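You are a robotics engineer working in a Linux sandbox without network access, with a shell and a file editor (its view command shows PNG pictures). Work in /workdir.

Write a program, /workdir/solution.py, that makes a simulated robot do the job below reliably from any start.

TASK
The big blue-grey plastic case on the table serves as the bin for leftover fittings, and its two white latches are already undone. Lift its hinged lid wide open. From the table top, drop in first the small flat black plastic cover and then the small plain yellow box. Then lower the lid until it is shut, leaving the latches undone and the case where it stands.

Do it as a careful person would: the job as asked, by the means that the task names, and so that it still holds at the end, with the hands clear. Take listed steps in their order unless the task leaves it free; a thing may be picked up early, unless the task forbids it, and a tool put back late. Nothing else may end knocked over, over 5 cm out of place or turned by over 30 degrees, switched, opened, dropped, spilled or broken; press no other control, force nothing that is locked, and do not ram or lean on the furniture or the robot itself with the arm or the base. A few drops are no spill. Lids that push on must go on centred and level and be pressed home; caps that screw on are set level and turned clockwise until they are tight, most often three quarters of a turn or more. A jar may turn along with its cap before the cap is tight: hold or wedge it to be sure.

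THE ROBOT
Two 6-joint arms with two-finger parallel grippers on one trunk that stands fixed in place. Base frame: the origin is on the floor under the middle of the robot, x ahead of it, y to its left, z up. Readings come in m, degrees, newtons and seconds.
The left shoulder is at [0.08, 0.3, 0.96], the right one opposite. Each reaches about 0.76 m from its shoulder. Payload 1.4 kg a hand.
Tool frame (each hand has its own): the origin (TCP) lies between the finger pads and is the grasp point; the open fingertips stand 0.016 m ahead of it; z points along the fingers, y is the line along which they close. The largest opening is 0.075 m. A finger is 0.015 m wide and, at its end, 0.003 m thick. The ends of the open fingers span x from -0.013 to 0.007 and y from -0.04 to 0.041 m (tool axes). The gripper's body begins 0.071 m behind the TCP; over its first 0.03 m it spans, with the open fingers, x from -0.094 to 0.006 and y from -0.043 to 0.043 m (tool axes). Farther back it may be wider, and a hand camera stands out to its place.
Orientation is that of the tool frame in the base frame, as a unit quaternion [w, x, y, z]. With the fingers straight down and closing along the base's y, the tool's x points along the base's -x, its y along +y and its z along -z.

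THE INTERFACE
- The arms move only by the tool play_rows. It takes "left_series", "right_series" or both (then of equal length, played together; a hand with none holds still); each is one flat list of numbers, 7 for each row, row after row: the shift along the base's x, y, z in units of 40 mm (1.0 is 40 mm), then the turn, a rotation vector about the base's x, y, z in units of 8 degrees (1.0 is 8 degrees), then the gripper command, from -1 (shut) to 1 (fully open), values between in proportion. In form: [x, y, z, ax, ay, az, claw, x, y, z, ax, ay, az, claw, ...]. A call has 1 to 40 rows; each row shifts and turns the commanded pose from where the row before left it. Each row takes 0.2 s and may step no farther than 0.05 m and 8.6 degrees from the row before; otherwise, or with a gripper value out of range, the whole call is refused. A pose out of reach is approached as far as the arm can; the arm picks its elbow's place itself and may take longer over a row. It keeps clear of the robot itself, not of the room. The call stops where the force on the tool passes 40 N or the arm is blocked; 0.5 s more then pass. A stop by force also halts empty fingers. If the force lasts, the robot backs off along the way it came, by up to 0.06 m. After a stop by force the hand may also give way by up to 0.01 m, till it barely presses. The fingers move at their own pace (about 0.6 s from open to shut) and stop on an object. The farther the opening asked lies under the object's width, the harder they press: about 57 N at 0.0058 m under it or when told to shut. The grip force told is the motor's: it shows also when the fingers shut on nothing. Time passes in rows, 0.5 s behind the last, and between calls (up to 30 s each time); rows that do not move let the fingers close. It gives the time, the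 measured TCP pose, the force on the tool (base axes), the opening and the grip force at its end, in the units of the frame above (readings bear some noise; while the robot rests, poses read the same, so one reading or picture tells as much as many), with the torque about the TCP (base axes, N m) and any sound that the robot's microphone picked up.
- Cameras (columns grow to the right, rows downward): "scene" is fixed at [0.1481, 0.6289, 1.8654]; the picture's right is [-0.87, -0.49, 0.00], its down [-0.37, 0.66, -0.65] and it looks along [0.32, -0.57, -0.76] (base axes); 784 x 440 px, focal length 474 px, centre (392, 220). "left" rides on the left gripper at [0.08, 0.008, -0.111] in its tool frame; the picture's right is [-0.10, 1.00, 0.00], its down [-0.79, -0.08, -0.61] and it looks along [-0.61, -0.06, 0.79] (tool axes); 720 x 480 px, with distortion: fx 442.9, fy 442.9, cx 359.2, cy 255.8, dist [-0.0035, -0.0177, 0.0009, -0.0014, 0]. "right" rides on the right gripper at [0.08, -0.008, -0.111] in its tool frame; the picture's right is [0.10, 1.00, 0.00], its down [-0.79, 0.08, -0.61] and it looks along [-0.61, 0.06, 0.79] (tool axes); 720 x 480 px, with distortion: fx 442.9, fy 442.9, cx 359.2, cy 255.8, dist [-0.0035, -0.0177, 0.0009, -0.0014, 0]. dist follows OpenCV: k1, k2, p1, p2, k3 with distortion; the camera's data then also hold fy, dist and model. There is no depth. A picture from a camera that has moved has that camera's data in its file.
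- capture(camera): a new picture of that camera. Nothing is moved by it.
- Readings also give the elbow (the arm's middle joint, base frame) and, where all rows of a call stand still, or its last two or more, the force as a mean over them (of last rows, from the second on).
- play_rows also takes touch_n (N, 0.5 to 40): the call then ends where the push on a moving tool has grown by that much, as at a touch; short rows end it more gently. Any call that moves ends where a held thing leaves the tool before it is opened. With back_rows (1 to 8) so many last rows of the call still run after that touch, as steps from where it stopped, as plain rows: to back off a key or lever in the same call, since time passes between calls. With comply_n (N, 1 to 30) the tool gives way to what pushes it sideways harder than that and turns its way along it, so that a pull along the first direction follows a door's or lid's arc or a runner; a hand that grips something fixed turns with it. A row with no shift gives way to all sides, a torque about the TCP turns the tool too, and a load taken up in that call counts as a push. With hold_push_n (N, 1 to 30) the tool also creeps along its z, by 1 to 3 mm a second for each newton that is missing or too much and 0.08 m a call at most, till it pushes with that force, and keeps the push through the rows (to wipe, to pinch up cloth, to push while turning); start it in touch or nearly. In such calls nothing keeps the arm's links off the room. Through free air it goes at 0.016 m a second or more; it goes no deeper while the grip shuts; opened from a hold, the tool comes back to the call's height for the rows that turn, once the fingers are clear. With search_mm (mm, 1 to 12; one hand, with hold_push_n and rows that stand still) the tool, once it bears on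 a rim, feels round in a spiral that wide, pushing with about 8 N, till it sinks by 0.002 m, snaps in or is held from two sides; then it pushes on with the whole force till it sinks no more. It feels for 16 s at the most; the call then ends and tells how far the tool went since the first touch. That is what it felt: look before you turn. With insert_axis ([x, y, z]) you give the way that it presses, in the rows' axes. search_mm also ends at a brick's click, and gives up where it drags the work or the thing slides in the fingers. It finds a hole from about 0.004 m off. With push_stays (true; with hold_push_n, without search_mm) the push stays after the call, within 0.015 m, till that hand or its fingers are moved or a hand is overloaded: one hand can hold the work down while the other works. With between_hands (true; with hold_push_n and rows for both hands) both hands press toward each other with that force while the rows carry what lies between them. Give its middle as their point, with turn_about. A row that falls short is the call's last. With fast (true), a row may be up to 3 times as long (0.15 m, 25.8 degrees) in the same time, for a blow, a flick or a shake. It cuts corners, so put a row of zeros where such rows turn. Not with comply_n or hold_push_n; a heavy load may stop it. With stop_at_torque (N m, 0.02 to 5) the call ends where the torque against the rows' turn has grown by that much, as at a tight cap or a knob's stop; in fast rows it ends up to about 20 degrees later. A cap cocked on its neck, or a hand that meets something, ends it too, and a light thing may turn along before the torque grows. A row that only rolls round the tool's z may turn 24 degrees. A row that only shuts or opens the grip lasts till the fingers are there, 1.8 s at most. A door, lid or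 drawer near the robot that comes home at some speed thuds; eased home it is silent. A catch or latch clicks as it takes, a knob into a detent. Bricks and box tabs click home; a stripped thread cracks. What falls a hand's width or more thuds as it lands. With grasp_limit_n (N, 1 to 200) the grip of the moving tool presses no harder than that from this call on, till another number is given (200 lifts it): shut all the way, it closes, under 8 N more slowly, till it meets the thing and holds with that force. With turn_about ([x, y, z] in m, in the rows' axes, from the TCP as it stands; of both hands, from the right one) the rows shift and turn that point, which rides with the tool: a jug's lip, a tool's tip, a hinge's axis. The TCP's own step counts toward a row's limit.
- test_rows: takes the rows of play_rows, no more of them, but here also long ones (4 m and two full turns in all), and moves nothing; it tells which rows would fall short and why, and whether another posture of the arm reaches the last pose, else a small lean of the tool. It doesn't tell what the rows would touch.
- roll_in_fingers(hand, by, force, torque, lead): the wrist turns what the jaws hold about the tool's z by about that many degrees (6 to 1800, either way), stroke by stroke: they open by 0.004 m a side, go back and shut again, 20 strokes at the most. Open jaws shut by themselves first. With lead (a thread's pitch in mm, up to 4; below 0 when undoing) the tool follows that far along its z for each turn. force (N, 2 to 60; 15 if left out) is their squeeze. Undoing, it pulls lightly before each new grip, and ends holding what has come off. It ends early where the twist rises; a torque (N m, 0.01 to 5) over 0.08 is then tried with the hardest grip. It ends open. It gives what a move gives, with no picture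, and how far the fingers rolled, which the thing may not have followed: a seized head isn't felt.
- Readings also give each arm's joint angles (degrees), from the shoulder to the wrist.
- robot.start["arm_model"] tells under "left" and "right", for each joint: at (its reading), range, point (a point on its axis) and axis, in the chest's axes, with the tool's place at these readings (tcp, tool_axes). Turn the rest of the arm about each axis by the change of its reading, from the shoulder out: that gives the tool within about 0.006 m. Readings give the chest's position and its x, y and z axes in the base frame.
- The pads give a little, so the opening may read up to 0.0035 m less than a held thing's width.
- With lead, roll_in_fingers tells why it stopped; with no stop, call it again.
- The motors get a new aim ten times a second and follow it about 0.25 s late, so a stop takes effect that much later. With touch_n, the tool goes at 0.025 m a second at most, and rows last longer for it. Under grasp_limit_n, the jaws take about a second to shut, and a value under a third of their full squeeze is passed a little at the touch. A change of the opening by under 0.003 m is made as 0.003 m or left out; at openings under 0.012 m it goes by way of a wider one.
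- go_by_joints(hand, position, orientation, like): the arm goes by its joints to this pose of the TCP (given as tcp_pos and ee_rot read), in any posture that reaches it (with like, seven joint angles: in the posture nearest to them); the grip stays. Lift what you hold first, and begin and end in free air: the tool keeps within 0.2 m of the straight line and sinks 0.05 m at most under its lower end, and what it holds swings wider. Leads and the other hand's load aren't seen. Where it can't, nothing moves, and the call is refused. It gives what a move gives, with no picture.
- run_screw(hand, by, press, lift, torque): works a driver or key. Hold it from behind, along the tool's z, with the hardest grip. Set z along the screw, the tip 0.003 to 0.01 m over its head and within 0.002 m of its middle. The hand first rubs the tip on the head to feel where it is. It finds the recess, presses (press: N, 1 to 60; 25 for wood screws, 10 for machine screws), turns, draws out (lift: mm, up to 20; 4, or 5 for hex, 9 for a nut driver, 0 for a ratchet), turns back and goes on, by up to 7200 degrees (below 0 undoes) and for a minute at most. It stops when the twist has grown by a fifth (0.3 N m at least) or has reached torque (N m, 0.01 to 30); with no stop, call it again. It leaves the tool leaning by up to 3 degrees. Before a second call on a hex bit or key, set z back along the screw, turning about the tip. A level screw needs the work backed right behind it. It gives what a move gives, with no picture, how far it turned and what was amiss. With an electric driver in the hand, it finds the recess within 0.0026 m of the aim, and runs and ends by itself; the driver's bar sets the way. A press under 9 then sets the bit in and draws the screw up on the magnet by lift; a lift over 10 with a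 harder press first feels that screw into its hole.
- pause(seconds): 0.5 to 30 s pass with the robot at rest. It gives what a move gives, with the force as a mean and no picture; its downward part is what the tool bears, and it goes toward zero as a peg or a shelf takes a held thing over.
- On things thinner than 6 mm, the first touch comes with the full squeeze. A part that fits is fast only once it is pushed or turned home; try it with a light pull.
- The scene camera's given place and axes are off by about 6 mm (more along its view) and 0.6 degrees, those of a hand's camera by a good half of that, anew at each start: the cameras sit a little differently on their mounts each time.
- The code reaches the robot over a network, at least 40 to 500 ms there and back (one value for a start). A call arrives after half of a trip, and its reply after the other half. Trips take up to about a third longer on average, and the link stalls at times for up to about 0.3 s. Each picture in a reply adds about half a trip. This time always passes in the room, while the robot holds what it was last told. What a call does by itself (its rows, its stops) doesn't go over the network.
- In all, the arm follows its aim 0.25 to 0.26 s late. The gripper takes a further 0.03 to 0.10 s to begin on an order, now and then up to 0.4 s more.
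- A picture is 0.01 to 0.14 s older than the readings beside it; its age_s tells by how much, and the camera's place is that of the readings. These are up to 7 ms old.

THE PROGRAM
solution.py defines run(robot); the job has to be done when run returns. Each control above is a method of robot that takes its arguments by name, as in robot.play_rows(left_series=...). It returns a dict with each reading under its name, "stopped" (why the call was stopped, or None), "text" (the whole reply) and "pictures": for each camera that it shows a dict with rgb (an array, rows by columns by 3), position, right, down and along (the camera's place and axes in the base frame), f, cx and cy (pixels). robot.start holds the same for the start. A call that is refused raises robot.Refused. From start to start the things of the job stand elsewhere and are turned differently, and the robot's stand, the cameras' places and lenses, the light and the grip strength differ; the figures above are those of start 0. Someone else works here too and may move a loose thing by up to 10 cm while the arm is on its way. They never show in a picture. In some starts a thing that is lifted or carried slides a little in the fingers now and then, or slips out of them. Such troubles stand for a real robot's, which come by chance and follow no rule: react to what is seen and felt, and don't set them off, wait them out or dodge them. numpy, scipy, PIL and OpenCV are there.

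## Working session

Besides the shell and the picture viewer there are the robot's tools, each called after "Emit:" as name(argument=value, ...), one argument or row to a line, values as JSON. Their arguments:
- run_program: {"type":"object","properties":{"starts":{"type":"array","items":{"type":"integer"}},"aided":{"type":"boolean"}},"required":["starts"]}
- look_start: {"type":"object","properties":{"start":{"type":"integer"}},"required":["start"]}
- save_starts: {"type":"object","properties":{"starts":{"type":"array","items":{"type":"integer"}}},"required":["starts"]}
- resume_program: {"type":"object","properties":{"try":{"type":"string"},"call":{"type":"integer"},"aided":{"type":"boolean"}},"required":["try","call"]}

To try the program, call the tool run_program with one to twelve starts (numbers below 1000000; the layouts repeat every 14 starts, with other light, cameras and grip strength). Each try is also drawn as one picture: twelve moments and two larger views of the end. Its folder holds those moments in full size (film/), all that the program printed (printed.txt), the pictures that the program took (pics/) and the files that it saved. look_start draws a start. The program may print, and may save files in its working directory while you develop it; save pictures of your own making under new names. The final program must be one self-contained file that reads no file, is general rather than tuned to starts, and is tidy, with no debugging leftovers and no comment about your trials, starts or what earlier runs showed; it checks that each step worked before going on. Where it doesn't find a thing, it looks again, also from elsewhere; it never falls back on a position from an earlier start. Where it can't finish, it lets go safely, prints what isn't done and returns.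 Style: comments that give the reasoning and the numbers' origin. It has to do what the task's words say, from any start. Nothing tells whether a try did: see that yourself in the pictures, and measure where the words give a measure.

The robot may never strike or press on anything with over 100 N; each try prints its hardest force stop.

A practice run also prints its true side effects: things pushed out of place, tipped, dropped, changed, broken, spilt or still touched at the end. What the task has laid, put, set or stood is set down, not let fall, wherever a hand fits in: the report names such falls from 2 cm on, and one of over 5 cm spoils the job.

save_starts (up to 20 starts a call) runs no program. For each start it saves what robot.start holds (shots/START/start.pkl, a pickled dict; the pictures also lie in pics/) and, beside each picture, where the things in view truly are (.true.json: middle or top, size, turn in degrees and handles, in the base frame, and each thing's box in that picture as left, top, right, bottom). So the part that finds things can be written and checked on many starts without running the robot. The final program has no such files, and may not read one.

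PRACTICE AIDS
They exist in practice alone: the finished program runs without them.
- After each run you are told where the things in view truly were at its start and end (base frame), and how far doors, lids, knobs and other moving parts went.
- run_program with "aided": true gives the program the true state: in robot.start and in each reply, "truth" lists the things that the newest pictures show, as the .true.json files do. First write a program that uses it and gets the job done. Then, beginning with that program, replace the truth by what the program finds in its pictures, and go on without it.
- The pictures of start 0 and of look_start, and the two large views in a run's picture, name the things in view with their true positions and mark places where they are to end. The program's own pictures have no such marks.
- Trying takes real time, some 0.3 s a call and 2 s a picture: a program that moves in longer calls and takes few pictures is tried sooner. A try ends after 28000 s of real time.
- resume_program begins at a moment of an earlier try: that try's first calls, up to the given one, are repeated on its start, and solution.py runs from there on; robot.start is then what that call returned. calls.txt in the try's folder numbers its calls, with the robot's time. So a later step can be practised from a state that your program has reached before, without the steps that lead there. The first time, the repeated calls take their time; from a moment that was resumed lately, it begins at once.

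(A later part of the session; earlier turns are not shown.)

Emit:
run_program(
  starts=[4021,4022,4023,4024,4025,4026,4027],
)

```text
start 4021: the program ran to its end; ended at 357 s after 153 calls; force stops 0; side effects: none; picture: runs/043_start4021/film.png
truly, at the start (base frame, m): hinge case lid middle [0.62, 0.159, 0.994], turned to -0.0 degrees (shut 0.0, open 100.0); stay cover middle [0.471, -0.137, 0.888], turned 161.0 degrees; hinge case middle [0.62, 0.16, 0.93], turned -30.0 degrees; bit box middle [0.46, -0.01, 0.919], turned -180.0 degrees; hinge case left latch middle [0.434, 0.057, 0.952], turned to 80.0 degrees (shut 0.0, open 80.0); socket parts drawer middle [0.574, 0.157, 0.749], slid to 0.0 (shut 0.0, open 0.372); hinge case right latch middle [0.624, -0.053, 0.952], turned to 80.0 degrees (shut 0.0, open 80.0); pipe bender lever middle [0.582, 0.592, 0.945], turned to 0.0 degrees (shut 0.0, open 100.0); small wall unit middle [0.46, -0.68, 0.725], turned -90.0 degrees; last length of the pipe in the bender middle [0.63, 0.574, 0.92], turned to 0.0 degrees (shut 0.0, open 30.0); breakers drawer middle [0.574, 0.612, 0.749], slid to 0.0 (shut 0.0, open 0.372)
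truly, at the end (base frame, m): hinge case lid middle [0.62, 0.16, 0.994], turned to -0.0 degrees (shut 0.0, open 100.0); stay cover middle [0.622, 0.11, 0.893], turned 165.0 degrees; hinge case middle [0.62, 0.16, 0.93], turned -30.0 degrees; bit box middle [0.47, 0.195, 0.907], turned -120.0 degrees; pipe bender lever middle [0.582, 0.592, 0.945], turned to 0.0 degrees (shut 0.0, open 100.0); cup hinge middle [0.559, 0.302, 0.895], turned -36.0 degrees; cup hinge middle [0.515, 0.225, 0.895], turned -29.0 degrees; last length of the pipe in the bender middle [0.63, 0.574, 0.92], turned to 0.0 degrees (shut 0.0, open 30.0); cup hinge middle [0.467, 0.142, 0.895], turned -22.0 degrees; hinge case left latch middle [0.434, 0.058, 0.952], turned to 80.0 degrees (shut 0.0, open 80.0)
truly, parts that move: hinge case lid turns from 0 (shut) to 100 (open) degrees: -0 at the start, -0 to 97.1 on the way, -0 at the end; hinge case left latch turns from 0 (shut) to 80 (open) degrees: 80 at the start, 80 to 80 on the way, 80 at the end; socket parts drawer slides from 0 (shut) to 372 (open) mm: 0 at the start, 0 to 0 on the way, 0 at the end; hinge case right latch turns from 0 (shut) to 80 (open) degrees: 80 at the start, 80 to 80 on the way, 80 at the end; pipe bender lever turns from 0 (shut) to 100 (open) degrees: 0 at the start, 0 to 0 on the way, 0 at the end; last length of the pipe in the bender turns from 0 (shut) to 30 (open) degrees: 0 at the start, 0 to 0 on the way, 0 at the end; breakers drawer slides from 0 (shut) to 372 (open) mm: 0 at the start, 0 to 0 on the way, 0 at the end; pipe bender roller turns from 0 (shut) to 360 (open) degrees: 0 at the start, 0 to 0 on the way, 0 at the end
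Done: the cover and the box are in the case, and its lid is shut.

start 4022: the program ran to its end; ended at 340 s after 140 calls; force stops 0; side effects: none; picture: runs/043_start4022/film.png
truly, at the start (base frame, m): hinge case lid middle [0.57, 0.109, 0.994], turned to -0.0 degrees (shut 0.0, open 100.0); stay cover middle [0.404, -0.172, 0.888], turned -165.0 degrees; hinge case middle [0.57, 0.11, 0.93], turned -30.0 degrees; bit box middle [0.41, -0.06, 0.919], turned -180.0 degrees; hinge case right latch middle [0.574, -0.103, 0.952], turned to 80.0 degrees (shut 0.0, open 80.0); hinge case left latch middle [0.384, 0.007, 0.952], turned to 80.0 degrees (shut 0.0, open 80.0); socket parts drawer middle [0.524, 0.107, 0.749], slid to 0.0 (shut 0.0, open 0.372); pipe bender lever middle [0.532, 0.542, 0.945], turned to 0.0 degrees (shut 0.0, open 100.0); last length of the pipe in the bender middle [0.58, 0.524, 0.92], turned to 0.0 degrees (shut 0.0, open 30.0); breakers drawer middle [0.524, 0.562, 0.749], slid to 0.0 (shut 0.0, open 0.372); fourth length of the pipe in the bender middle [0.58, 0.608, 0.92], turned to 0.0 degrees (shut 0.0, open 23.0); third length of the pipe in the bender middle [0.58, 0.631, 0.92], turned to 0.0 degrees (shut 0.0, open 23.0); insulating tape middle [0.79, -0.11, 0.889], turned -90.0 degrees; pipe bender roller middle [0.556, 0.66, 0.92], turned to 0.0 degrees (shut 0.0, open 360.0); second length of the pipe in the bender middle [0.58, 0.655, 0.92], turned to 0.0 degrees (shut 0.0, open 23.0)
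truly, at the end (base frame, m): hinge case lid middle [0.57, 0.109, 0.994], turned to -0.0 degrees (shut 0.0, open 100.0); stay cover middle [0.652, 0.143, 0.898], turned 176.0 degrees; hinge case middle [0.57, 0.11, 0.93], turned -30.0 degrees; bit box middle [0.482, 0.082, 0.909], turned 179.0 degrees; pipe bender lever middle [0.532, 0.542, 0.945], turned to 0.0 degrees (shut 0.0, open 100.0); cup hinge middle [0.509, 0.252, 0.895], turned -36.0 degrees; last length of the pipe in the bender middle [0.58, 0.524, 0.92], turned to 0.0 degrees (shut 0.0, open 30.0); cup hinge middle [0.464, 0.175, 0.895], turned -28.0 degrees; fourth length of the pipe in the bender middle [0.58, 0.608, 0.92], turned to 0.0 degrees (shut 0.0, open 23.0); pipe bender roller middle [0.556, 0.66, 0.92], turned to 0.0 degrees (shut 0.0, open 360.0); third length of the pipe in the bender middle [0.58, 0.631, 0.92], turned to 0.0 degrees (shut 0.0, open 23.0); second length of the pipe in the bender middle [0.58, 0.655, 0.92], turned to 0.0 degrees (shut 0.0, open 23.0); first length of the pipe in the bender middle [0.58, 0.678, 0.92], turned to 0.0 degrees (shut 0.0, open 12.0); cup hinge middle [0.416, 0.095, 0.895], turned -32.0 degrees; cup hinge middle [0.612, 0.192, 0.895], turned -24.0 degrees
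truly, parts that move: hinge case lid turns from 0 (shut) to 100 (open) degrees: -0 at the start, -0 to 95.5 on the way, -0 at the end; hinge case right latch turns from 0 (shut) to 80 (open) degrees: 80 at the start, 80 to 80 on the way, 80 at the end; hinge case left latch turns from 0 (shut) to 80 (open) degrees: 80 at the start, 80 to 80 on the way, 80 at the end; socket parts drawer slides from 0 (shut) to 372 (open) mm: 0 at the start, 0 to 0 on the way, 0 at the end; pipe bender lever turns from 0 (shut) to 100 (open) degrees: 0 at the start, 0 to 0 on the way, 0 at the end; last length of the pipe in the bender turns from 0 (shut) to 30 (open) degrees: 0 at the start, 0 to 0 on the way, 0 at the end; breakers drawer slides from 0 (shut) to 372 (open) mm: 0 at the start, 0 to 0 on the way, 0 at the end; fourth length of the pipe in the bender turns from 0 (shut) to 23 (open) degrees: 0 at the start, 0 to 0 on the way, 0 at the end
Done: the cover and the box are in the case, and its lid is shut.

start 4023: the program ran to its end; ended at 370 s after 168 calls; force stops 0; side effects: none; picture: runs/043_start4023/film.png
truly, at the start (base frame, m): hinge case lid middle [0.57, 0.109, 0.994], turned to -0.0 degrees (shut 0.0, open 100.0); stay cover middle [0.553, -0.163, 0.888], turned -30.0 degrees; hinge case middle [0.57, 0.11, 0.93], turned -30.0 degrees; bit box middle [0.41, -0.06, 0.919], turned -180.0 degrees; hinge case right latch middle [0.574, -0.103, 0.952], turned to 80.0 degrees (shut 0.0, open 80.0); hinge case left latch middle [0.384, 0.007, 0.952], turned to 80.0 degrees (shut 0.0, open 80.0); socket parts drawer middle [0.524, 0.107, 0.749], slid to 0.0 (shut 0.0, open 0.372); pipe bender lever middle [0.532, 0.542, 0.945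], turned to 0.0 degrees (shut 0.0, open 100.0); last length of the pipe in the bender middle [0.58, 0.524, 0.92], turned to 0.0 degrees (shut 0.0, open 30.0); breakers drawer middle [0.524, 0.562, 0.749], slid to 0.0 (shut 0.0, open 0.372); fourth length of the pipe in the bender middle [0.58, 0.608, 0.92], turned to 0.0 degrees (shut 0.0, open 23.0); insulating tape middle [0.79, -0.11, 0.889], turned -90.0 degrees
truly, at the end (base frame, m): hinge case lid middle [0.57, 0.109, 0.994], turned to -0.0 degrees (shut 0.0, open 100.0); stay cover middle [0.665, 0.146, 0.898], turned 16.0 degrees; hinge case middle [0.57, 0.11, 0.93], turned -30.0 degrees; bit box middle [0.477, 0.141, 0.914], turned -165.0 degrees; pipe bender lever middle [0.532, 0.542, 0.945], turned to 0.0 degrees (shut 0.0, open 100.0); last length of the pipe in the bender middle [0.58, 0.524, 0.92], turned to 0.0 degrees (shut 0.0, open 30.0); cup hinge middle [0.509, 0.252, 0.895], turned -36.0 degrees; fourth length of the pipe in the bender middle [0.58, 0.608, 0.92], turned to 0.0 degrees (shut 0.0, open 23.0); cup hinge middle [0.419, 0.096, 0.895], turned -29.0 degrees; cup hinge middle [0.612, 0.192, 0.895], turned -24.0 degrees
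truly, parts that move: hinge case lid turns from 0 (shut) to 100 (open) degrees: -0 at the start, -0 to 94.9 on the way, -0 at the end; hinge case right latch turns from 0 (shut) to 80 (open) degrees: 80 at the start, 80 to 80 on the way, 80 at the end; hinge case left latch turns from 0 (shut) to 80 (open) degrees: 80 at the start, 80 to 80 on the way, 80 at the end; socket parts drawer slides from 0 (shut) to 372 (open) mm: 0 at the start, 0 to 0 on the way, 0 at the end; pipe bender lever turns from 0 (shut) to 100 (open) degrees: 0 at the start, 0 to 0 on the way, 0 at the end; last length of the pipe in the bender turns from 0 (shut) to 30 (open) degrees: 0 at the start, 0 to 0 on the way, 0 at the end; breakers drawer slides from 0 (shut) to 372 (open) mm: 0 at the start, 0 to 0 on the way, 0 at the end; fourth length of the pipe in the bender turns from 0 (shut) to 23 (open) degrees: 0 at the start, 0 to 0 on the way, 0 at the end
Done: the cover and the box are in the case, and its lid is shut.

start 4024: the program ran to its end; ended at 385 s after 146 calls; force stops 0; side effects: none; picture: runs/043_start4024/film.png
truly, at the start (base frame, m): hinge case lid middle [0.57, 0.159, 0.994], turned to -0.0 degrees (shut 0.0, open 100.0); stay cover middle [0.488, -0.119, 0.888], turned -14.0 degrees; hinge case middle [0.57, 0.16, 0.93], turned -30.0 degrees; bit box middle [0.41, -0.01, 0.919], turned -180.0 degrees; hinge case right latch middle [0.574, -0.053, 0.952], turned to 80.0 degrees (shut 0.0, open 80.0); pipe bender lever middle [0.532, 0.592, 0.945], turned to 0.0 degrees (shut 0.0, open 100.0); hinge case left latch middle [0.384, 0.057, 0.952], turned to 80.0 degrees (shut 0.0, open 80.0); socket parts drawer middle [0.524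, 0.157, 0.749], slid to 0.0 (shut 0.0, open 0.372); breakers drawer middle [0.524, 0.612, 0.749], slid to 0.0 (shut 0.0, open 0.372); small wall unit middle [0.41, -0.68, 0.725], turned -90.0 degrees
truly, at the end (base frame, m): hinge case lid middle [0.57, 0.159, 0.994], turned to -0.0 degrees (shut 0.0, open 100.0); stay cover middle [0.596, 0.11, 0.903], turned -31.0 degrees; hinge case middle [0.57, 0.16, 0.93], turned -30.0 degrees; bit box middle [0.474, 0.149, 0.912], turned 152.0 degrees; pipe bender lever middle [0.532, 0.592, 0.945], turned to 0.0 degrees (shut 0.0, open 100.0); cup hinge middle [0.509, 0.302, 0.895], turned -36.0 degrees; cup hinge middle [0.464, 0.224, 0.895], turned -28.0 degrees; cup hinge middle [0.418, 0.145, 0.895], turned -30.0 degrees; cup hinge middle [0.612, 0.241, 0.895], turned -24.0 degrees; hinge case left latch middle [0.384, 0.058, 0.952], turned to 80.0 degrees (shut 0.0, open 80.0); small wall unit middle [0.41, -0.68, 0.725], turned -90.0 degrees; cup hinge middle [0.568, 0.165, 0.895], turned -35.0 degrees
truly, parts that move: hinge case lid turns from 0 (shut) to 100 (open) degrees: -0 at the start, -0 to 96.5 on the way, -0 at the end; hinge case right latch turns from 0 (shut) to 80 (open) degrees: 80 at the start, 80 to 80 on the way, 80 at the end; pipe bender lever turns from 0 (shut) to 100 (open) degrees: 0 at the start, 0 to 0 on the way, 0 at the end; hinge case left latch turns from 0 (shut) to 80 (open) degrees: 80 at the start, 80 to 80 on the way, 80 at the end; socket parts drawer slides from 0 (shut) to 372 (open) mm: 0 at the start, 0 to 0 on the way, 0 at the end; breakers drawer slides from 0 (shut) to 372 (open) mm: 0 at the start, 0 to 0 on the way, 0 at the end
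Done: the cover and the box are in the case, and its lid is shut.

start 4025: the program ran to its end; ended at 368 s after 152 calls; force stops 0; side effects: none; picture: runs/043_start4025/film.png
truly, at the start (base frame, m): hinge case lid middle [0.57, 0.159, 0.994], turned to -0.0 degrees (shut 0.0, open 100.0); stay cover middle [0.503, -0.121, 0.888], turned 116.0 degrees; hinge case middle [0.57, 0.16, 0.93], turned -30.0 degrees; bit box middle [0.41, -0.01, 0.919], turned -180.0 degrees; hinge case right latch middle [0.574, -0.053, 0.952], turned to 80.0 degrees (shut 0.0, open 80.0); pipe bender lever middle [0.532, 0.592, 0.945], turned to 0.0 degrees (shut 0.0, open 100.0); hinge case left latch middle [0.384, 0.057, 0.952], turned to 80.0 degrees (shut 0.0, open 80.0); socket parts drawer middle [0.524, 0.157, 0.749], slid to 0.0 (shut 0.0, open 0.372); last length of the pipe in the bender middle [0.58, 0.574, 0.92], turned to 0.0 degrees (shut 0.0, open 30.0); breakers drawer middle [0.524, 0.612, 0.749], slid to 0.0 (shut 0.0, open 0.372); small wall unit middle [0.41, -0.68, 0.725], turned -90.0 degrees; pipe bender roller middle [0.556, 0.71, 0.92], turned to 0.0 degrees (shut 0.0, open 360.0)
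truly, at the end (base frame, m): hinge case lid middle [0.57, 0.159, 0.994], turned to -0.0 degrees (shut 0.0, open 100.0); stay cover middle [0.507, 0.157, 0.901], turned 145.0 degrees; hinge case middle [0.57, 0.16, 0.93], turned -30.0 degrees; bit box middle [0.433, 0.112, 0.915], turned 73.0 degrees; pipe bender lever middle [0.532, 0.592, 0.945], turned to 0.0 degrees (shut 0.0, open 100.0); cup hinge middle [0.509, 0.302, 0.895], turned -36.0 degrees; cup hinge middle [0.464, 0.224, 0.895], turned -28.0 degrees; last length of the pipe in the bender middle [0.58, 0.574, 0.92], turned to 0.0 degrees (shut 0.0, open 30.0); cup hinge middle [0.419, 0.146, 0.895], turned -30.0 degrees; pipe bender roller middle [0.556, 0.71, 0.92], turned to 0.0 degrees (shut 0.0, open 360.0); cup hinge middle [0.612, 0.241, 0.895], turned -24.0 degrees; hinge case left latch middle [0.384, 0.057, 0.952], turned to 80.0 degrees (shut 0.0, open 80.0); cup hinge middle [0.568, 0.165, 0.895], turned -35.0 degrees; breakers drawer middle [0.524, 0.612, 0.749], slid to 0.0 (shut 0.0, open 0.372); small wall unit middle [0.41, -0.68, 0.725], turned -90.0 degrees
truly, parts that move: hinge case lid turns from 0 (shut) to 100 (open) degrees: -0 at the start, -0 to 96.4 on the way, -0 at the end; hinge case right latch turns from 0 (shut) to 80 (open) degrees: 80 at the start, 80 to 80 on the way, 80 at the end; pipe bender lever turns from 0 (shut) to 100 (open) degrees: 0 at the start, 0 to 0 on the way, 0 at the end; hinge case left latch turns from 0 (shut) to 80 (open) degrees: 80 at the start, 80 to 80 on the way, 80 at the end; socket parts drawer slides from 0 (shut) to 372 (open) mm: 0 at the start, 0 to 0 on the way, 0 at the end; last length of the pipe in the bender turns from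 0 (shut) to 30 (open) degrees: 0 at the start, 0 to 0 on the way, 0 at the end; breakers drawer slides from 0 (shut) to 372 (open) mm: 0 at the start, 0 to 0 on the way, 0 at the end; pipe bender roller turns from 0 (shut) to 360 (open) degrees: 0 at the start, 0 to 0 on the way, 0 at the end
Done: the cover and the box are in the case, and its lid is shut.

start 4026: the program ran to its end; ended at 352 s after 141 calls; force stops 0; side effects: none; picture: runs/043_start4026/film.png
truly, at the start (base frame, m): hinge case lid middle [0.57, 0.159, 0.994], turned to -0.0 degrees (shut 0.0, open 100.0); stay cover middle [0.453, -0.125, 0.888], turned 15.0 degrees; hinge case middle [0.57, 0.16, 0.93], turned -30.0 degrees; bit box middle [0.41, -0.01, 0.919], turned -180.0 degrees; hinge case right latch middle [0.574, -0.053, 0.952], turned to 80.0 degrees (shut 0.0, open 80.0); pipe bender lever middle [0.532, 0.592, 0.945], turned to 0.0 degrees (shut 0.0, open 100.0); hinge case left latch middle [0.384, 0.057, 0.952], turned to 80.0 degrees (shut 0.0, open 80.0); socket parts drawer middle [0.524, 0.157, 0.749], slid to 0.0 (shut 0.0, open 0.372); last length of the pipe in the bender middle [0.58, 0.574, 0.92], turned to 0.0 degrees (shut 0.0, open 30.0); breakers drawer middle [0.524, 0.612, 0.749], slid to 0.0 (shut 0.0, open 0.372); small wall unit middle [0.41, -0.68, 0.725], turned -90.0 degrees; pipe bender roller middle [0.556, 0.71, 0.92], turned to 0.0 degrees (shut 0.0, open 360.0)
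truly, at the end (base frame, m): hinge case lid middle [0.57, 0.16, 0.994], turned to -0.0 degrees (shut 0.0, open 100.0); stay cover middle [0.494, 0.158, 0.901], turned 45.0 degrees; hinge case middle [0.57, 0.16, 0.93], turned -30.0 degrees; bit box middle [0.431, 0.188, 0.908], turned 62.0 degrees; pipe bender lever middle [0.532, 0.592, 0.945], turned to 0.0 degrees (shut 0.0, open 100.0); cup hinge middle [0.509, 0.302, 0.895], turned -36.0 degrees; cup hinge middle [0.465, 0.225, 0.895], turned -29.0 degrees; last length of the pipe in the bender middle [0.58, 0.574, 0.92], turned to 0.0 degrees (shut 0.0, open 30.0); cup hinge middle [0.419, 0.146, 0.895], turned -28.0 degrees; pipe bender roller middle [0.556, 0.71, 0.92], turned to 0.0 degrees (shut 0.0, open 360.0); cup hinge middle [0.612, 0.242, 0.895], turned -24.0 degrees; hinge case left latch middle [0.384, 0.058, 0.952], turned to 80.0 degrees (shut 0.0, open 80.0); cup hinge middle [0.568, 0.165, 0.895], turned -35.0 degrees; small wall unit middle [0.41, -0.68, 0.725], turned -90.0 degrees
truly, parts that move: hinge case lid turns from 0 (shut) to 100 (open) degrees: -0 at the start, -0 to 97.3 on the way, -0 at the end; hinge case right latch turns from 0 (shut) to 80 (open) degrees: 80 at the start, 80 to 80 on the way, 80 at the end; pipe bender lever turns from 0 (shut) to 100 (open) degrees: 0 at the start, 0 to 0 on the way, 0 at the end; hinge case left latch turns from 0 (shut) to 80 (open) degrees: 80 at the start, 80 to 80 on the way, 80 at the end; socket parts drawer slides from 0 (shut) to 372 (open) mm: 0 at the start, 0 to 0 on the way, 0 at the end; last length of the pipe in the bender turns from 0 (shut) to 30 (open) degrees: 0 at the start, 0 to 0 on the way, 0 at the end; breakers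 drawer slides from 0 (shut) to 372 (open) mm: 0 at the start, 0 to 0 on the way, 0 at the end; pipe bender roller turns from 0 (shut) to 360 (open) degrees: 0 at the start, 0 to 0 on the way, 0 at the end
Done: the cover and the box are in the case, and its lid is shut.

start 4027: the program ran to its end; ended at 422 s after 148 calls; force stops 0; side effects: none; picture: runs/043_start4027/film.png
truly, at the start (base frame, m): hinge case lid middle [0.57, 0.159, 0.994], turned to -0.0 degrees (shut 0.0, open 100.0); stay cover middle [0.496, -0.117, 0.888], turned -162.0 degrees; hinge case middle [0.57, 0.16, 0.93], turned -30.0 degrees; bit box middle [0.41, -0.01, 0.919], turned -180.0 degrees; hinge case right latch middle [0.574, -0.053, 0.952], turned to 80.0 degrees (shut 0.0, open 80.0); pipe bender lever middle [0.532, 0.592, 0.945], turned to 0.0 degrees (shut 0.0, open 100.0); hinge case left latch middle [0.384, 0.057, 0.952], turned to 80.0 degrees (shut 0.0, open 80.0); socket parts drawer middle [0.524, 0.157, 0.749], slid to 0.0 (shut 0.0, open 0.372); last length of the pipe in the bender middle [0.58, 0.574, 0.92], turned to 0.0 degrees (shut 0.0, open 30.0); breakers drawer middle [0.524, 0.612, 0.749], slid to 0.0 (shut 0.0, open 0.372); small wall unit middle [0.41, -0.68, 0.725], turned -90.0 degrees; pipe bender roller middle [0.556, 0.71, 0.92], turned to 0.0 degrees (shut 0.0, open 360.0)
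truly, at the end (base frame, m): hinge case lid middle [0.57, 0.159, 0.994], turned to -0.0 degrees (shut 0.0, open 100.0); stay cover middle [0.474, 0.182, 0.893], turned -16.0 degrees; hinge case middle [0.57, 0.16, 0.93], turned -30.0 degrees; bit box middle [0.479, 0.116, 0.911], turned 152.0 degrees; pipe bender lever middle [0.532, 0.592, 0.945], turned to 0.0 degrees (shut 0.0, open 100.0); cup hinge middle [0.509, 0.302, 0.895], turned -36.0 degrees; cup hinge middle [0.463, 0.225, 0.895], turned -29.0 degrees; last length of the pipe in the bender middle [0.58, 0.574, 0.92], turned to 0.0 degrees (shut 0.0, open 30.0); cup hinge middle [0.418, 0.147, 0.895], turned -29.0 degrees; pipe bender roller middle [0.556, 0.71, 0.92], turned to 0.0 degrees (shut 0.0, open 360.0); cup hinge middle [0.612, 0.241, 0.895], turned -24.0 degrees; hinge case left latch middle [0.384, 0.058, 0.952], turned to 80.0 degrees (shut 0.0, open 80.0); cup hinge middle [0.568, 0.165, 0.895], turned -35.0 degrees; breakers drawer middle [0.524, 0.612, 0.749], slid to 0.0 (shut 0.0, open 0.372); small wall unit middle [0.41, -0.68, 0.725], turned -90.0 degrees
truly, parts that move: hinge case lid turns from 0 (shut) to 100 (open) degrees: -0 at the start, -0 to 96 on the way, -0 at the end; hinge case right latch turns from 0 (shut) to 80 (open) degrees: 80 at the start, 80 to 80 on the way, 80 at the end; pipe bender lever turns from 0 (shut) to 100 (open) degrees: 0 at the start, 0 to 0 on the way, 0 at the end; hinge case left latch turns from 0 (shut) to 80 (open) degrees: 80 at the start, 80 to 80 on the way, 80 at the end; socket parts drawer slides from 0 (shut) to 372 (open) mm: 0 at the start, 0 to 0 on the way, 0 at the end; last length of the pipe in the bender turns from 0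 (shut) to 30 (open) degrees: 0 at the start, 0 to 0 on the way, 0 at the end; breakers drawer slides from 0 (shut) to 372 (open) mm: 0 at the start, 0 to 0 on the way, 0 at the end; pipe bender roller turns from 0 (shut) to 360 (open) degrees: 0 at the start, 0 to 0 on the way, 0 at the end
Done: the cover and the box are in the case, and its lid is shut.
```

```bash
cd /workdir; md5sum solution.py runs/043_start4021/solution.py; ls runs | tail -8; cp solution.py old/final_26cafb3f.py
```

```text
26cafb3f940173dff838c798d703326b  solution.py
26cafb3f940173dff838c798d703326b  runs/043_start4021/solution.py
042_start4011
043_start4021
043_start4022
043_start4023
043_start4024
043_start4025
043_start4026
043_start4027
```

Emit:
run_program(
  starts=[4028,4029,4030,4031,4032,4033,4034],
)

```text
start 4028: the program ran to its end; ended at 341 s after 145 calls; force stops 0; side effects: none; picture: runs/044_start4028/film.png
truly, at the start (base frame, m): hinge case lid middle [0.57, 0.209, 0.994], turned to -0.0 degrees (shut 0.0, open 100.0); stay cover middle [0.481, -0.072, 0.888], turned 144.0 degrees; hinge case middle [0.57, 0.21, 0.93], turned -30.0 degrees; bit box middle [0.41, 0.04, 0.919], turned -180.0 degrees; hinge case left latch middle [0.384, 0.107, 0.952], turned to 80.0 degrees (shut 0.0, open 80.0); socket parts drawer middle [0.524, 0.207, 0.749], slid to 0.0 (shut 0.0, open 0.372); hinge case right latch middle [0.574, -0.003, 0.952], turned to 80.0 degrees (shut 0.0, open 80.0); small wall unit middle [0.41, -0.63, 0.725], turned -90.0 degrees; breakers drawer middle [0.524, 0.662, 0.749], slid to 0.0 (shut 0.0, open 0.372)
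truly, at the end (base frame, m): hinge case lid middle [0.57, 0.21, 0.994], turned to -0.0 degrees (shut 0.0, open 100.0); stay cover middle [0.578, 0.27, 0.91], turned -137.0 degrees; hinge case middle [0.57, 0.21, 0.93], turned -30.0 degrees; bit box middle [0.441, 0.233, 0.906], turned -97.0 degrees; cup hinge middle [0.509, 0.352, 0.895], turned -36.0 degrees; hinge case left latch middle [0.384, 0.108, 0.952], turned to 80.0 degrees (shut 0.0, open 80.0); cup hinge middle [0.612, 0.292, 0.895], turned -24.0 degrees; cup hinge middle [0.568, 0.215, 0.895], turned -35.0 degrees; small wall unit middle [0.41, -0.63, 0.725], turned -90.0 degrees; cup hinge middle [0.522, 0.135, 0.895], turned -32.0 degrees
truly, parts that move: hinge case lid turns from 0 (shut) to 100 (open) degrees: -0 at the start, -0 to 97.1 on the way, -0 at the end; hinge case left latch turns from 0 (shut) to 80 (open) degrees: 80 at the start, 80 to 80 on the way, 80 at the end; socket parts drawer slides from 0 (shut) to 372 (open) mm: 0 at the start, 0 to 0 on the way, 0 at the end; hinge case right latch turns from 0 (shut) to 80 (open) degrees: 80 at the start, 80 to 80 on the way, 80 at the end; breakers drawer slides from 0 (shut) to 372 (open) mm: 0 at the start, 0 to 0 on the way, 0 at the end; last length of the pipe in the bender turns from 0 (shut) to 30 (open) degrees: 0 at the start, 0 to 0 on the way, 0 at the end; pipe bender lever turns from 0 (shut) to 100 (open) degrees: 0 at the start, 0 to 0 on the way, 0 at the end
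Done: the cover and the box are in the case, and its lid is shut.

start 4029: the program ran to its end; ended at 424 s after 149 calls; force stops 0; side effects: none; picture: runs/044_start4029/film.png
truly, at the start (base frame, m): hinge case lid middle [0.57, 0.159, 0.994], turned to -0.0 degrees (shut 0.0, open 100.0); stay cover middle [0.396, -0.117, 0.888], turned 13.0 degrees; hinge case middle [0.57, 0.16, 0.93], turned -30.0 degrees; bit box middle [0.41, -0.01, 0.919], turned -180.0 degrees; hinge case right latch middle [0.574, -0.053, 0.952], turned to 80.0 degrees (shut 0.0, open 80.0); pipe bender lever middle [0.532, 0.592, 0.945], turned to 0.0 degrees (shut 0.0, open 100.0); hinge case left latch middle [0.384, 0.057, 0.952], turned to 80.0 degrees (shut 0.0, open 80.0); socket parts drawer middle [0.524, 0.157, 0.749], slid to 0.0 (shut 0.0, open 0.372); last length of the pipe in the bender middle [0.58, 0.574, 0.92], turned to 0.0 degrees (shut 0.0, open 30.0); breakers drawer middle [0.524, 0.612, 0.749], slid to 0.0 (shut 0.0, open 0.372); fourth length of the pipe in the bender middle [0.58, 0.658, 0.92], turned to 0.0 degrees (shut 0.0, open 23.0); small wall unit middle [0.41, -0.68, 0.725], turned -90.0 degrees; third length of the pipe in the bender middle [0.58, 0.681, 0.92], turned to 0.0 degrees (shut 0.0, open 23.0); pipe bender roller middle [0.556, 0.71, 0.92], turned to 0.0 degrees (shut 0.0, open 360.0)
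truly, at the end (base frame, m): hinge case lid middle [0.57, 0.159, 0.994], turned to -0.0 degrees (shut 0.0, open 100.0); stay cover middle [0.51, 0.127, 0.909], turned -69.0 degrees; hinge case middle [0.57, 0.16, 0.93], turned -30.0 degrees; bit box middle [0.448, 0.118, 0.919], turned -157.0 degrees; pipe bender lever middle [0.532, 0.592, 0.945], turned to 0.0 degrees (shut 0.0, open 100.0); cup hinge middle [0.509, 0.302, 0.895], turned -36.0 degrees; cup hinge middle [0.464, 0.224, 0.895], turned -28.0 degrees; last length of the pipe in the bender middle [0.58, 0.574, 0.92], turned to 0.0 degrees (shut 0.0, open 30.0); fourth length of the pipe in the bender middle [0.58, 0.658, 0.92], turned to 0.0 degrees (shut 0.0, open 23.0); third length of the pipe in the bender middle [0.58, 0.681, 0.92], turned to 0.0 degrees (shut 0.0, open 23.0); pipe bender roller middle [0.556, 0.71, 0.92], turned to 0.0 degrees (shut 0.0, open 360.0); cup hinge middle [0.612, 0.241, 0.895], turned -24.0 degrees; hinge case left latch middle [0.384, 0.057, 0.952], turned to 80.0 degrees (shut 0.0, open 80.0); breakers drawer middle [0.524, 0.612, 0.749], slid to 0.0 (shut 0.0, open 0.372); cup hinge middle [0.568, 0.164, 0.895], turned -35.0 degrees; small wall unit middle [0.41, -0.68, 0.725], turned -90.0 degrees
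truly, parts that move: hinge case lid turns from 0 (shut) to 100 (open) degrees: -0 at the start, -0 to 95.4 on the way, -0 at the end; hinge case right latch turns from 0 (shut) to 80 (open) degrees: 80 at the start, 80 to 80 on the way, 80 at the end; pipe bender lever turns from 0 (shut) to 100 (open) degrees: 0 at the start, 0 to 0 on the way, 0 at the end; hinge case left latch turns from 0 (shut) to 80 (open) degrees: 80 at the start, 80 to 80 on the way, 80 at the end; socket parts drawer slides from 0 (shut) to 372 (open) mm: 0 at the start, 0 to 0 on the way, 0 at the end; last length of the pipe in the bender turns from 0 (shut) to 30 (open) degrees: 0 at the start, 0 to 0 on the way, 0 at the end; breakers drawer slides from 0 (shut) to 372 (open) mm: 0 at the start, 0 to 0 on the way, 0 at the end; fourth length of the pipe in the bender turns from 0 (shut) to 23 (open) degrees: 0 at the start, 0 to 0 on the way, 0 at the end
Done: the cover and the box are in the case, and its lid is shut.

start 4030: the program ran to its end; ended at 373 s after 141 calls; force stops 0; side effects: none; picture: runs/044_start4030/film.png
truly, at the start (base frame, m): hinge case lid middle [0.57, 0.159, 0.994], turned to -0.0 degrees (shut 0.0, open 100.0); stay cover middle [0.432, -0.131, 0.888], turned -17.0 degrees; hinge case middle [0.57, 0.16, 0.93], turned -30.0 degrees; bit box middle [0.41, -0.01, 0.919], turned -180.0 degrees; hinge case right latch middle [0.574, -0.053, 0.952], turned to 80.0 degrees (shut 0.0, open 80.0); pipe bender lever middle [0.532, 0.592, 0.945], turned to 0.0 degrees (shut 0.0, open 100.0); hinge case left latch middle [0.384, 0.057, 0.952], turned to 80.0 degrees (shut 0.0, open 80.0); socket parts drawer middle [0.524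, 0.157, 0.749], slid to 0.0 (shut 0.0, open 0.372); breakers drawer middle [0.524, 0.612, 0.749], slid to 0.0 (shut 0.0, open 0.372); small wall unit middle [0.41, -0.68, 0.725], turned -90.0 degrees
truly, at the end (base frame, m): hinge case lid middle [0.57, 0.159, 0.994], turned to -0.0 degrees (shut 0.0, open 100.0); stay cover middle [0.577, 0.101, 0.893], turned -42.0 degrees; hinge case middle [0.57, 0.16, 0.93], turned -30.0 degrees; bit box middle [0.48, 0.153, 0.911], turned 142.0 degrees; pipe bender lever middle [0.532, 0.592, 0.945], turned to 0.0 degrees (shut 0.0, open 100.0); cup hinge middle [0.509, 0.302, 0.895], turned -36.0 degrees; cup hinge middle [0.464, 0.224, 0.895], turned -28.0 degrees; cup hinge middle [0.419, 0.145, 0.895], turned -30.0 degrees; cup hinge middle [0.612, 0.242, 0.895], turned -24.0 degrees; hinge case left latch middle [0.384, 0.058, 0.952], turned to 80.0 degrees (shut 0.0, open 80.0); cup hinge middle [0.573, 0.168, 0.895], turned -41.0 degrees; small wall unit middle [0.41, -0.68, 0.725], turned -90.0 degrees
truly, parts that move: hinge case lid turns from 0 (shut) to 100 (open) degrees: -0 at the start, -0 to 97 on the way, -0 at the end; hinge case right latch turns from 0 (shut) to 80 (open) degrees: 80 at the start, 80 to 80 on the way, 80 at the end; pipe bender lever turns from 0 (shut) to 100 (open) degrees: 0 at the start, 0 to 0 on the way, 0 at the end; hinge case left latch turns from 0 (shut) to 80 (open) degrees: 80 at the start, 80 to 80 on the way, 80 at the end; socket parts drawer slides from 0 (shut) to 372 (open) mm: 0 at the start, 0 to 0 on the way, 0 at the end; breakers drawer slides from 0 (shut) to 372 (open) mm: 0 at the start, 0 to 0 on the way, 0 at the end
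Done: the cover and the box are in the case, and its lid is shut.

start 4031: the program ran to its end; ended at 398 s after 142 calls; force stops 0; side effects: none; picture: runs/044_start4031/film.png
truly, at the start (base frame, m): hinge case lid middle [0.57, 0.109, 0.994], turned to -0.0 degrees (shut 0.0, open 100.0); stay cover middle [0.407, -0.181, 0.888], turned -144.0 degrees; hinge case middle [0.57, 0.11, 0.93], turned -30.0 degrees; bit box middle [0.41, -0.06, 0.919], turned -180.0 degrees; hinge case right latch middle [0.574, -0.103, 0.952], turned to 80.0 degrees (shut 0.0, open 80.0); hinge case left latch middle [0.384, 0.007, 0.952], turned to 80.0 degrees (shut 0.0, open 80.0); socket parts drawer middle [0.524, 0.107, 0.749], slid to 0.0 (shut 0.0, open 0.372); pipe bender lever middle [0.532, 0.542, 0.945], turned to 0.0 degrees (shut 0.0, open 100.0); last length of the pipe in the bender middle [0.58, 0.524, 0.92], turned to 0.0 degrees (shut 0.0, open 30.0); breakers drawer middle [0.524, 0.562, 0.749], slid to 0.0 (shut 0.0, open 0.372); fourth length of the pipe in the bender middle [0.58, 0.608, 0.92], turned to 0.0 degrees (shut 0.0, open 23.0); third length of the pipe in the bender middle [0.58, 0.631, 0.92], turned to 0.0 degrees (shut 0.0, open 23.0)
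truly, at the end (base frame, m): hinge case lid middle [0.57, 0.109, 0.994], turned to -0.0 degrees (shut 0.0, open 100.0); stay cover middle [0.625, 0.11, 0.897], turned 133.0 degrees; hinge case middle [0.57, 0.11, 0.93], turned -30.0 degrees; bit box middle [0.522, 0.089, 0.907], turned -120.0 degrees; pipe bender lever middle [0.532, 0.542, 0.945], turned to 0.0 degrees (shut 0.0, open 100.0); last length of the pipe in the bender middle [0.58, 0.524, 0.92], turned to 0.0 degrees (shut 0.0, open 30.0); cup hinge middle [0.509, 0.252, 0.895], turned -36.0 degrees; cup hinge middle [0.464, 0.176, 0.895], turned -27.0 degrees; fourth length of the pipe in the bender middle [0.58, 0.608, 0.92], turned to 0.0 degrees (shut 0.0, open 23.0); third length of the pipe in the bender middle [0.58, 0.631, 0.92], turned to 0.0 degrees (shut 0.0, open 23.0); cup hinge middle [0.419, 0.096, 0.895], turned -29.0 degrees; cup hinge middle [0.613, 0.191, 0.895], turned -24.0 degrees
truly, parts that move: hinge case lid turns from 0 (shut) to 100 (open) degrees: -0 at the start, -0 to 96.1 on the way, -0 at the end; hinge case right latch turns from 0 (shut) to 80 (open) degrees: 80 at the start, 80 to 80 on the way, 80 at the end; hinge case left latch turns from 0 (shut) to 80 (open) degrees: 80 at the start, 80 to 80 on the way, 80 at the end; socket parts drawer slides from 0 (shut) to 372 (open) mm: 0 at the start, 0 to 0 on the way, 0 at the end; pipe bender lever turns from 0 (shut) to 100 (open) degrees: 0 at the start, 0 to 0 on the way, 0 at the end; last length of the pipe in the bender turns from 0 (shut) to 30 (open) degrees: 0 at the start, 0 to 0 on the way, 0 at the end; breakers drawer slides from 0 (shut) to 372 (open) mm: 0 at the start, 0 to 0 on the way, 0 at the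 end; fourth length of the pipe in the bender turns from 0 (shut) to 23 (open) degrees: 0 at the start, 0 to 0 on the way, 0 at the end
Done: the cover and the box are in the case, and its lid is shut.

start 4032: the program ran to its end; ended at 391 s after 153 calls; force stops 0; side effects: none; picture: runs/044_start4032/film.png
truly, at the start (base frame, m): hinge case lid middle [0.57, 0.109, 0.994], turned to -0.0 degrees (shut 0.0, open 100.0); stay cover middle [0.384, -0.188, 0.888], turned 175.0 degrees; hinge case middle [0.57, 0.11, 0.93], turned -30.0 degrees; bit box middle [0.41, -0.06, 0.919], turned -180.0 degrees; hinge case right latch middle [0.574, -0.103, 0.952], turned to 80.0 degrees (shut 0.0, open 80.0); hinge case left latch middle [0.384, 0.007, 0.952], turned to 80.0 degrees (shut 0.0, open 80.0); socket parts drawer middle [0.524, 0.107, 0.749], slid to 0.0 (shut 0.0, open 0.372); pipe bender lever middle [0.532, 0.542, 0.945], turned to 0.0 degrees (shut 0.0, open 100.0); last length of the pipe in the bender middle [0.58, 0.524, 0.92], turned to 0.0 degrees (shut 0.0, open 30.0); breakers drawer middle [0.524, 0.562, 0.749], slid to 0.0 (shut 0.0, open 0.372); insulating tape middle [0.79, -0.11, 0.889], turned -90.0 degrees
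truly, at the end (base frame, m): hinge case lid middle [0.57, 0.11, 0.994], turned to -0.0 degrees (shut 0.0, open 100.0); stay cover middle [0.653, 0.066, 0.9], turned 51.0 degrees; hinge case middle [0.57, 0.11, 0.93], turned -30.0 degrees; bit box middle [0.482, 0.094, 0.912], turned 154.0 degrees; pipe bender lever middle [0.532, 0.542, 0.945], turned to 0.0 degrees (shut 0.0, open 100.0); cup hinge middle [0.509, 0.252, 0.895], turned -36.0 degrees; last length of the pipe in the bender middle [0.58, 0.524, 0.92], turned to 0.0 degrees (shut 0.0, open 30.0); cup hinge middle [0.464, 0.174, 0.895], turned -28.0 degrees; cup hinge middle [0.416, 0.096, 0.895], turned -30.0 degrees
truly, parts that move: hinge case lid turns from 0 (shut) to 100 (open) degrees: -0 at the start, -0 to 95.1 on the way, -0 at the end; hinge case right latch turns from 0 (shut) to 80 (open) degrees: 80 at the start, 80 to 80 on the way, 80 at the end; hinge case left latch turns from 0 (shut) to 80 (open) degrees: 80 at the start, 80 to 80 on the way, 80 at the end; socket parts drawer slides from 0 (shut) to 372 (open) mm: 0 at the start, 0 to 0 on the way, 0 at the end; pipe bender lever turns from 0 (shut) to 100 (open) degrees: 0 at the start, 0 to 0 on the way, 0 at the end; last length of the pipe in the bender turns from 0 (shut) to 30 (open) degrees: 0 at the start, 0 to 0 on the way, 0 at the end; breakers drawer slides from 0 (shut) to 372 (open) mm: 0 at the start, 0 to 0 on the way, 0 at the end
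The black cover is not where it was seen.
Done: the cover and the box are in the case, and its lid is shut.

start 4033: the program ran to its end; ended at 412 s after 151 calls; force stops 0; side effects: none; picture: runs/044_start4033/film.png
truly, at the start (base frame, m): hinge case lid middle [0.57, 0.159, 0.994], turned to -0.0 degrees (shut 0.0, open 100.0); stay cover middle [0.373, -0.121, 0.888], turned 72.0 degrees; hinge case middle [0.57, 0.16, 0.93], turned -30.0 degrees; bit box middle [0.41, -0.01, 0.919], turned -180.0 degrees; hinge case right latch middle [0.574, -0.053, 0.952], turned to 80.0 degrees (shut 0.0, open 80.0); pipe bender lever middle [0.532, 0.592, 0.945], turned to 0.0 degrees (shut 0.0, open 100.0); hinge case left latch middle [0.384, 0.057, 0.952], turned to 80.0 degrees (shut 0.0, open 80.0); socket parts drawer middle [0.524, 0.157, 0.749], slid to 0.0 (shut 0.0, open 0.372); last length of the pipe in the bender middle [0.58, 0.574, 0.92], turned to 0.0 degrees (shut 0.0, open 30.0); breakers drawer middle [0.524, 0.612, 0.749], slid to 0.0 (shut 0.0, open 0.372); fourth length of the pipe in the bender middle [0.58, 0.658, 0.92], turned to 0.0 degrees (shut 0.0, open 23.0); small wall unit middle [0.41, -0.68, 0.725], turned -90.0 degrees; third length of the pipe in the bender middle [0.58, 0.681, 0.92], turned to 0.0 degrees (shut 0.0, open 23.0)
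truly, at the end (base frame, m): hinge case lid middle [0.57, 0.16, 0.994], turned to -0.0 degrees (shut 0.0, open 100.0); stay cover middle [0.468, 0.172, 0.893], turned -12.0 degrees; hinge case middle [0.57, 0.16, 0.93], turned -30.0 degrees; bit box middle [0.449, 0.151, 0.919], turned 73.0 degrees; pipe bender lever middle [0.532, 0.592, 0.945], turned to 0.0 degrees (shut 0.0, open 100.0); cup hinge middle [0.509, 0.302, 0.895], turned -36.0 degrees; cup hinge middle [0.464, 0.224, 0.895], turned -28.0 degrees; last length of the pipe in the bender middle [0.58, 0.574, 0.92], turned to 0.0 degrees (shut 0.0, open 30.0); fourth length of the pipe in the bender middle [0.58, 0.658, 0.92], turned to 0.0 degrees (shut 0.0, open 23.0); third length of the pipe in the bender middle [0.58, 0.681, 0.92], turned to 0.0 degrees (shut 0.0, open 23.0); hinge case left latch middle [0.384, 0.058, 0.952], turned to 80.0 degrees (shut 0.0, open 80.0); cup hinge middle [0.612, 0.242, 0.895], turned -24.0 degrees; cup hinge middle [0.568, 0.165, 0.895], turned -35.0 degrees; breakers drawer middle [0.524, 0.612, 0.749], slid to 0.0 (shut 0.0, open 0.372); small wall unit middle [0.41, -0.68, 0.725], turned -90.0 degrees
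truly, parts that move: hinge case lid turns from 0 (shut) to 100 (open) degrees: -0 at the start, -0 to 95.2 on the way, -0 at the end; hinge case right latch turns from 0 (shut) to 80 (open) degrees: 80 at the start, 80 to 80 on the way, 80 at the end; pipe bender lever turns from 0 (shut) to 100 (open) degrees: 0 at the start, 0 to 0 on the way, 0 at the end; hinge case left latch turns from 0 (shut) to 80 (open) degrees: 80 at the start, 80 to 80 on the way, 80 at the end; socket parts drawer slides from 0 (shut) to 372 (open) mm: 0 at the start, 0 to 0 on the way, 0 at the end; last length of the pipe in the bender turns from 0 (shut) to 30 (open) degrees: 0 at the start, 0 to 0 on the way, 0 at the end; breakers drawer slides from 0 (shut) to 372 (open) mm: 0 at the start, 0 to 0 on the way, 0 at the end; fourth length of the pipe in the bender turns from 0 (shut) to 23 (open) degrees: 0 at the start, 0 to 0 on the way, 0 at the end
Done: the cover and the box are in the case, and its lid is shut.

start 4034: the program ran to its end; ended at 364 s after 150 calls; force stops 0; side effects: none; picture: runs/044_start4034/film.png
truly, at the start (base frame, m): hinge case lid middle [0.57, 0.159, 0.994], turned to -0.0 degrees (shut 0.0, open 100.0); stay cover middle [0.396, -0.116, 0.888], turned 12.0 degrees; hinge case middle [0.57, 0.16, 0.93], turned -30.0 degrees; bit box middle [0.41, -0.01, 0.919], turned -180.0 degrees; hinge case right latch middle [0.574, -0.053, 0.952], turned to 80.0 degrees (shut 0.0, open 80.0); pipe bender lever middle [0.532, 0.592, 0.945], turned to 0.0 degrees (shut 0.0, open 100.0); hinge case left latch middle [0.384, 0.057, 0.952], turned to 80.0 degrees (shut 0.0, open 80.0); socket parts drawer middle [0.524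, 0.157, 0.749], slid to 0.0 (shut 0.0, open 0.372); breakers drawer middle [0.524, 0.612, 0.749], slid to 0.0 (shut 0.0, open 0.372); small wall unit middle [0.41, -0.68, 0.725], turned -90.0 degrees
truly, at the end (base frame, m): hinge case lid middle [0.572, 0.159, 0.995], turned to 0.4 degrees (shut 0.0, open 100.0); stay cover middle [0.536, 0.211, 0.904], turned 68.0 degrees; hinge case middle [0.572, 0.159, 0.93], turned -30.0 degrees; bit box middle [0.451, 0.133, 0.944], turned 130.0 degrees; pipe bender lever middle [0.532, 0.592, 0.945], turned to 0.0 degrees (shut 0.0, open 100.0); cup hinge middle [0.511, 0.302, 0.895], turned -36.0 degrees; cup hinge middle [0.466, 0.223, 0.895], turned -29.0 degrees; cup hinge middle [0.614, 0.241, 0.895], turned -24.0 degrees; hinge case left latch middle [0.386, 0.057, 0.952], turned to 80.0 degrees (shut 0.0, open 80.0); cup hinge middle [0.57, 0.164, 0.895], turned -35.0 degrees; small wall unit middle [0.41, -0.68, 0.725], turned -90.0 degrees
truly, parts that move: hinge case lid turns from 0 (shut) to 100 (open) degrees: -0 at the start, -0 to 96.6 on the way, 0.4 at the end; hinge case right latch turns from 0 (shut) to 80 (open) degrees: 80 at the start, 80 to 80 on the way, 80 at the end; pipe bender lever turns from 0 (shut) to 100 (open) degrees: 0 at the start, 0 to 0 on the way, 0 at the end; hinge case left latch turns from 0 (shut) to 80 (open) degrees: 80 at the start, 80 to 80 on the way, 80 at the end; socket parts drawer slides from 0 (shut) to 372 (open) mm: 0 at the start, 0 to 0 on the way, 0 at the end; breakers drawer slides from 0 (shut) to 372 (open) mm: 0 at the start, 0 to 0 on the way, 0 at the end
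Done: the cover and the box are in the case, and its lid is shut.
```

```bash
cd /workdir && md5sum solution.py && ls runs/044_start4034 runs/044_start4034/film && cat runs/044_start4034/printed.txt && wc -l src/*.py
```

```text
26cafb3f940173dff838c798d703326b  solution.py
runs/044_start4034:
calls.txt
film
film.png
pics
printed.txt
solution.py

runs/044_start4034/film:
00_0s.png
01_17s.png
02_43s.png
03_66s.png
04_85s.png
05_113s.png
06_144s.png
07_180s.png
08_218s.png
09_260s.png
10_324s.png
11_364s.png
Done: the cover and the box are in the case, and its lid is shut.
  262 src/a_geom.py
  400 src/b_vision.py
  238 src/c_plan.py
   72 src/d_arm.py
  523 src/e_job.py
 1495 total
```

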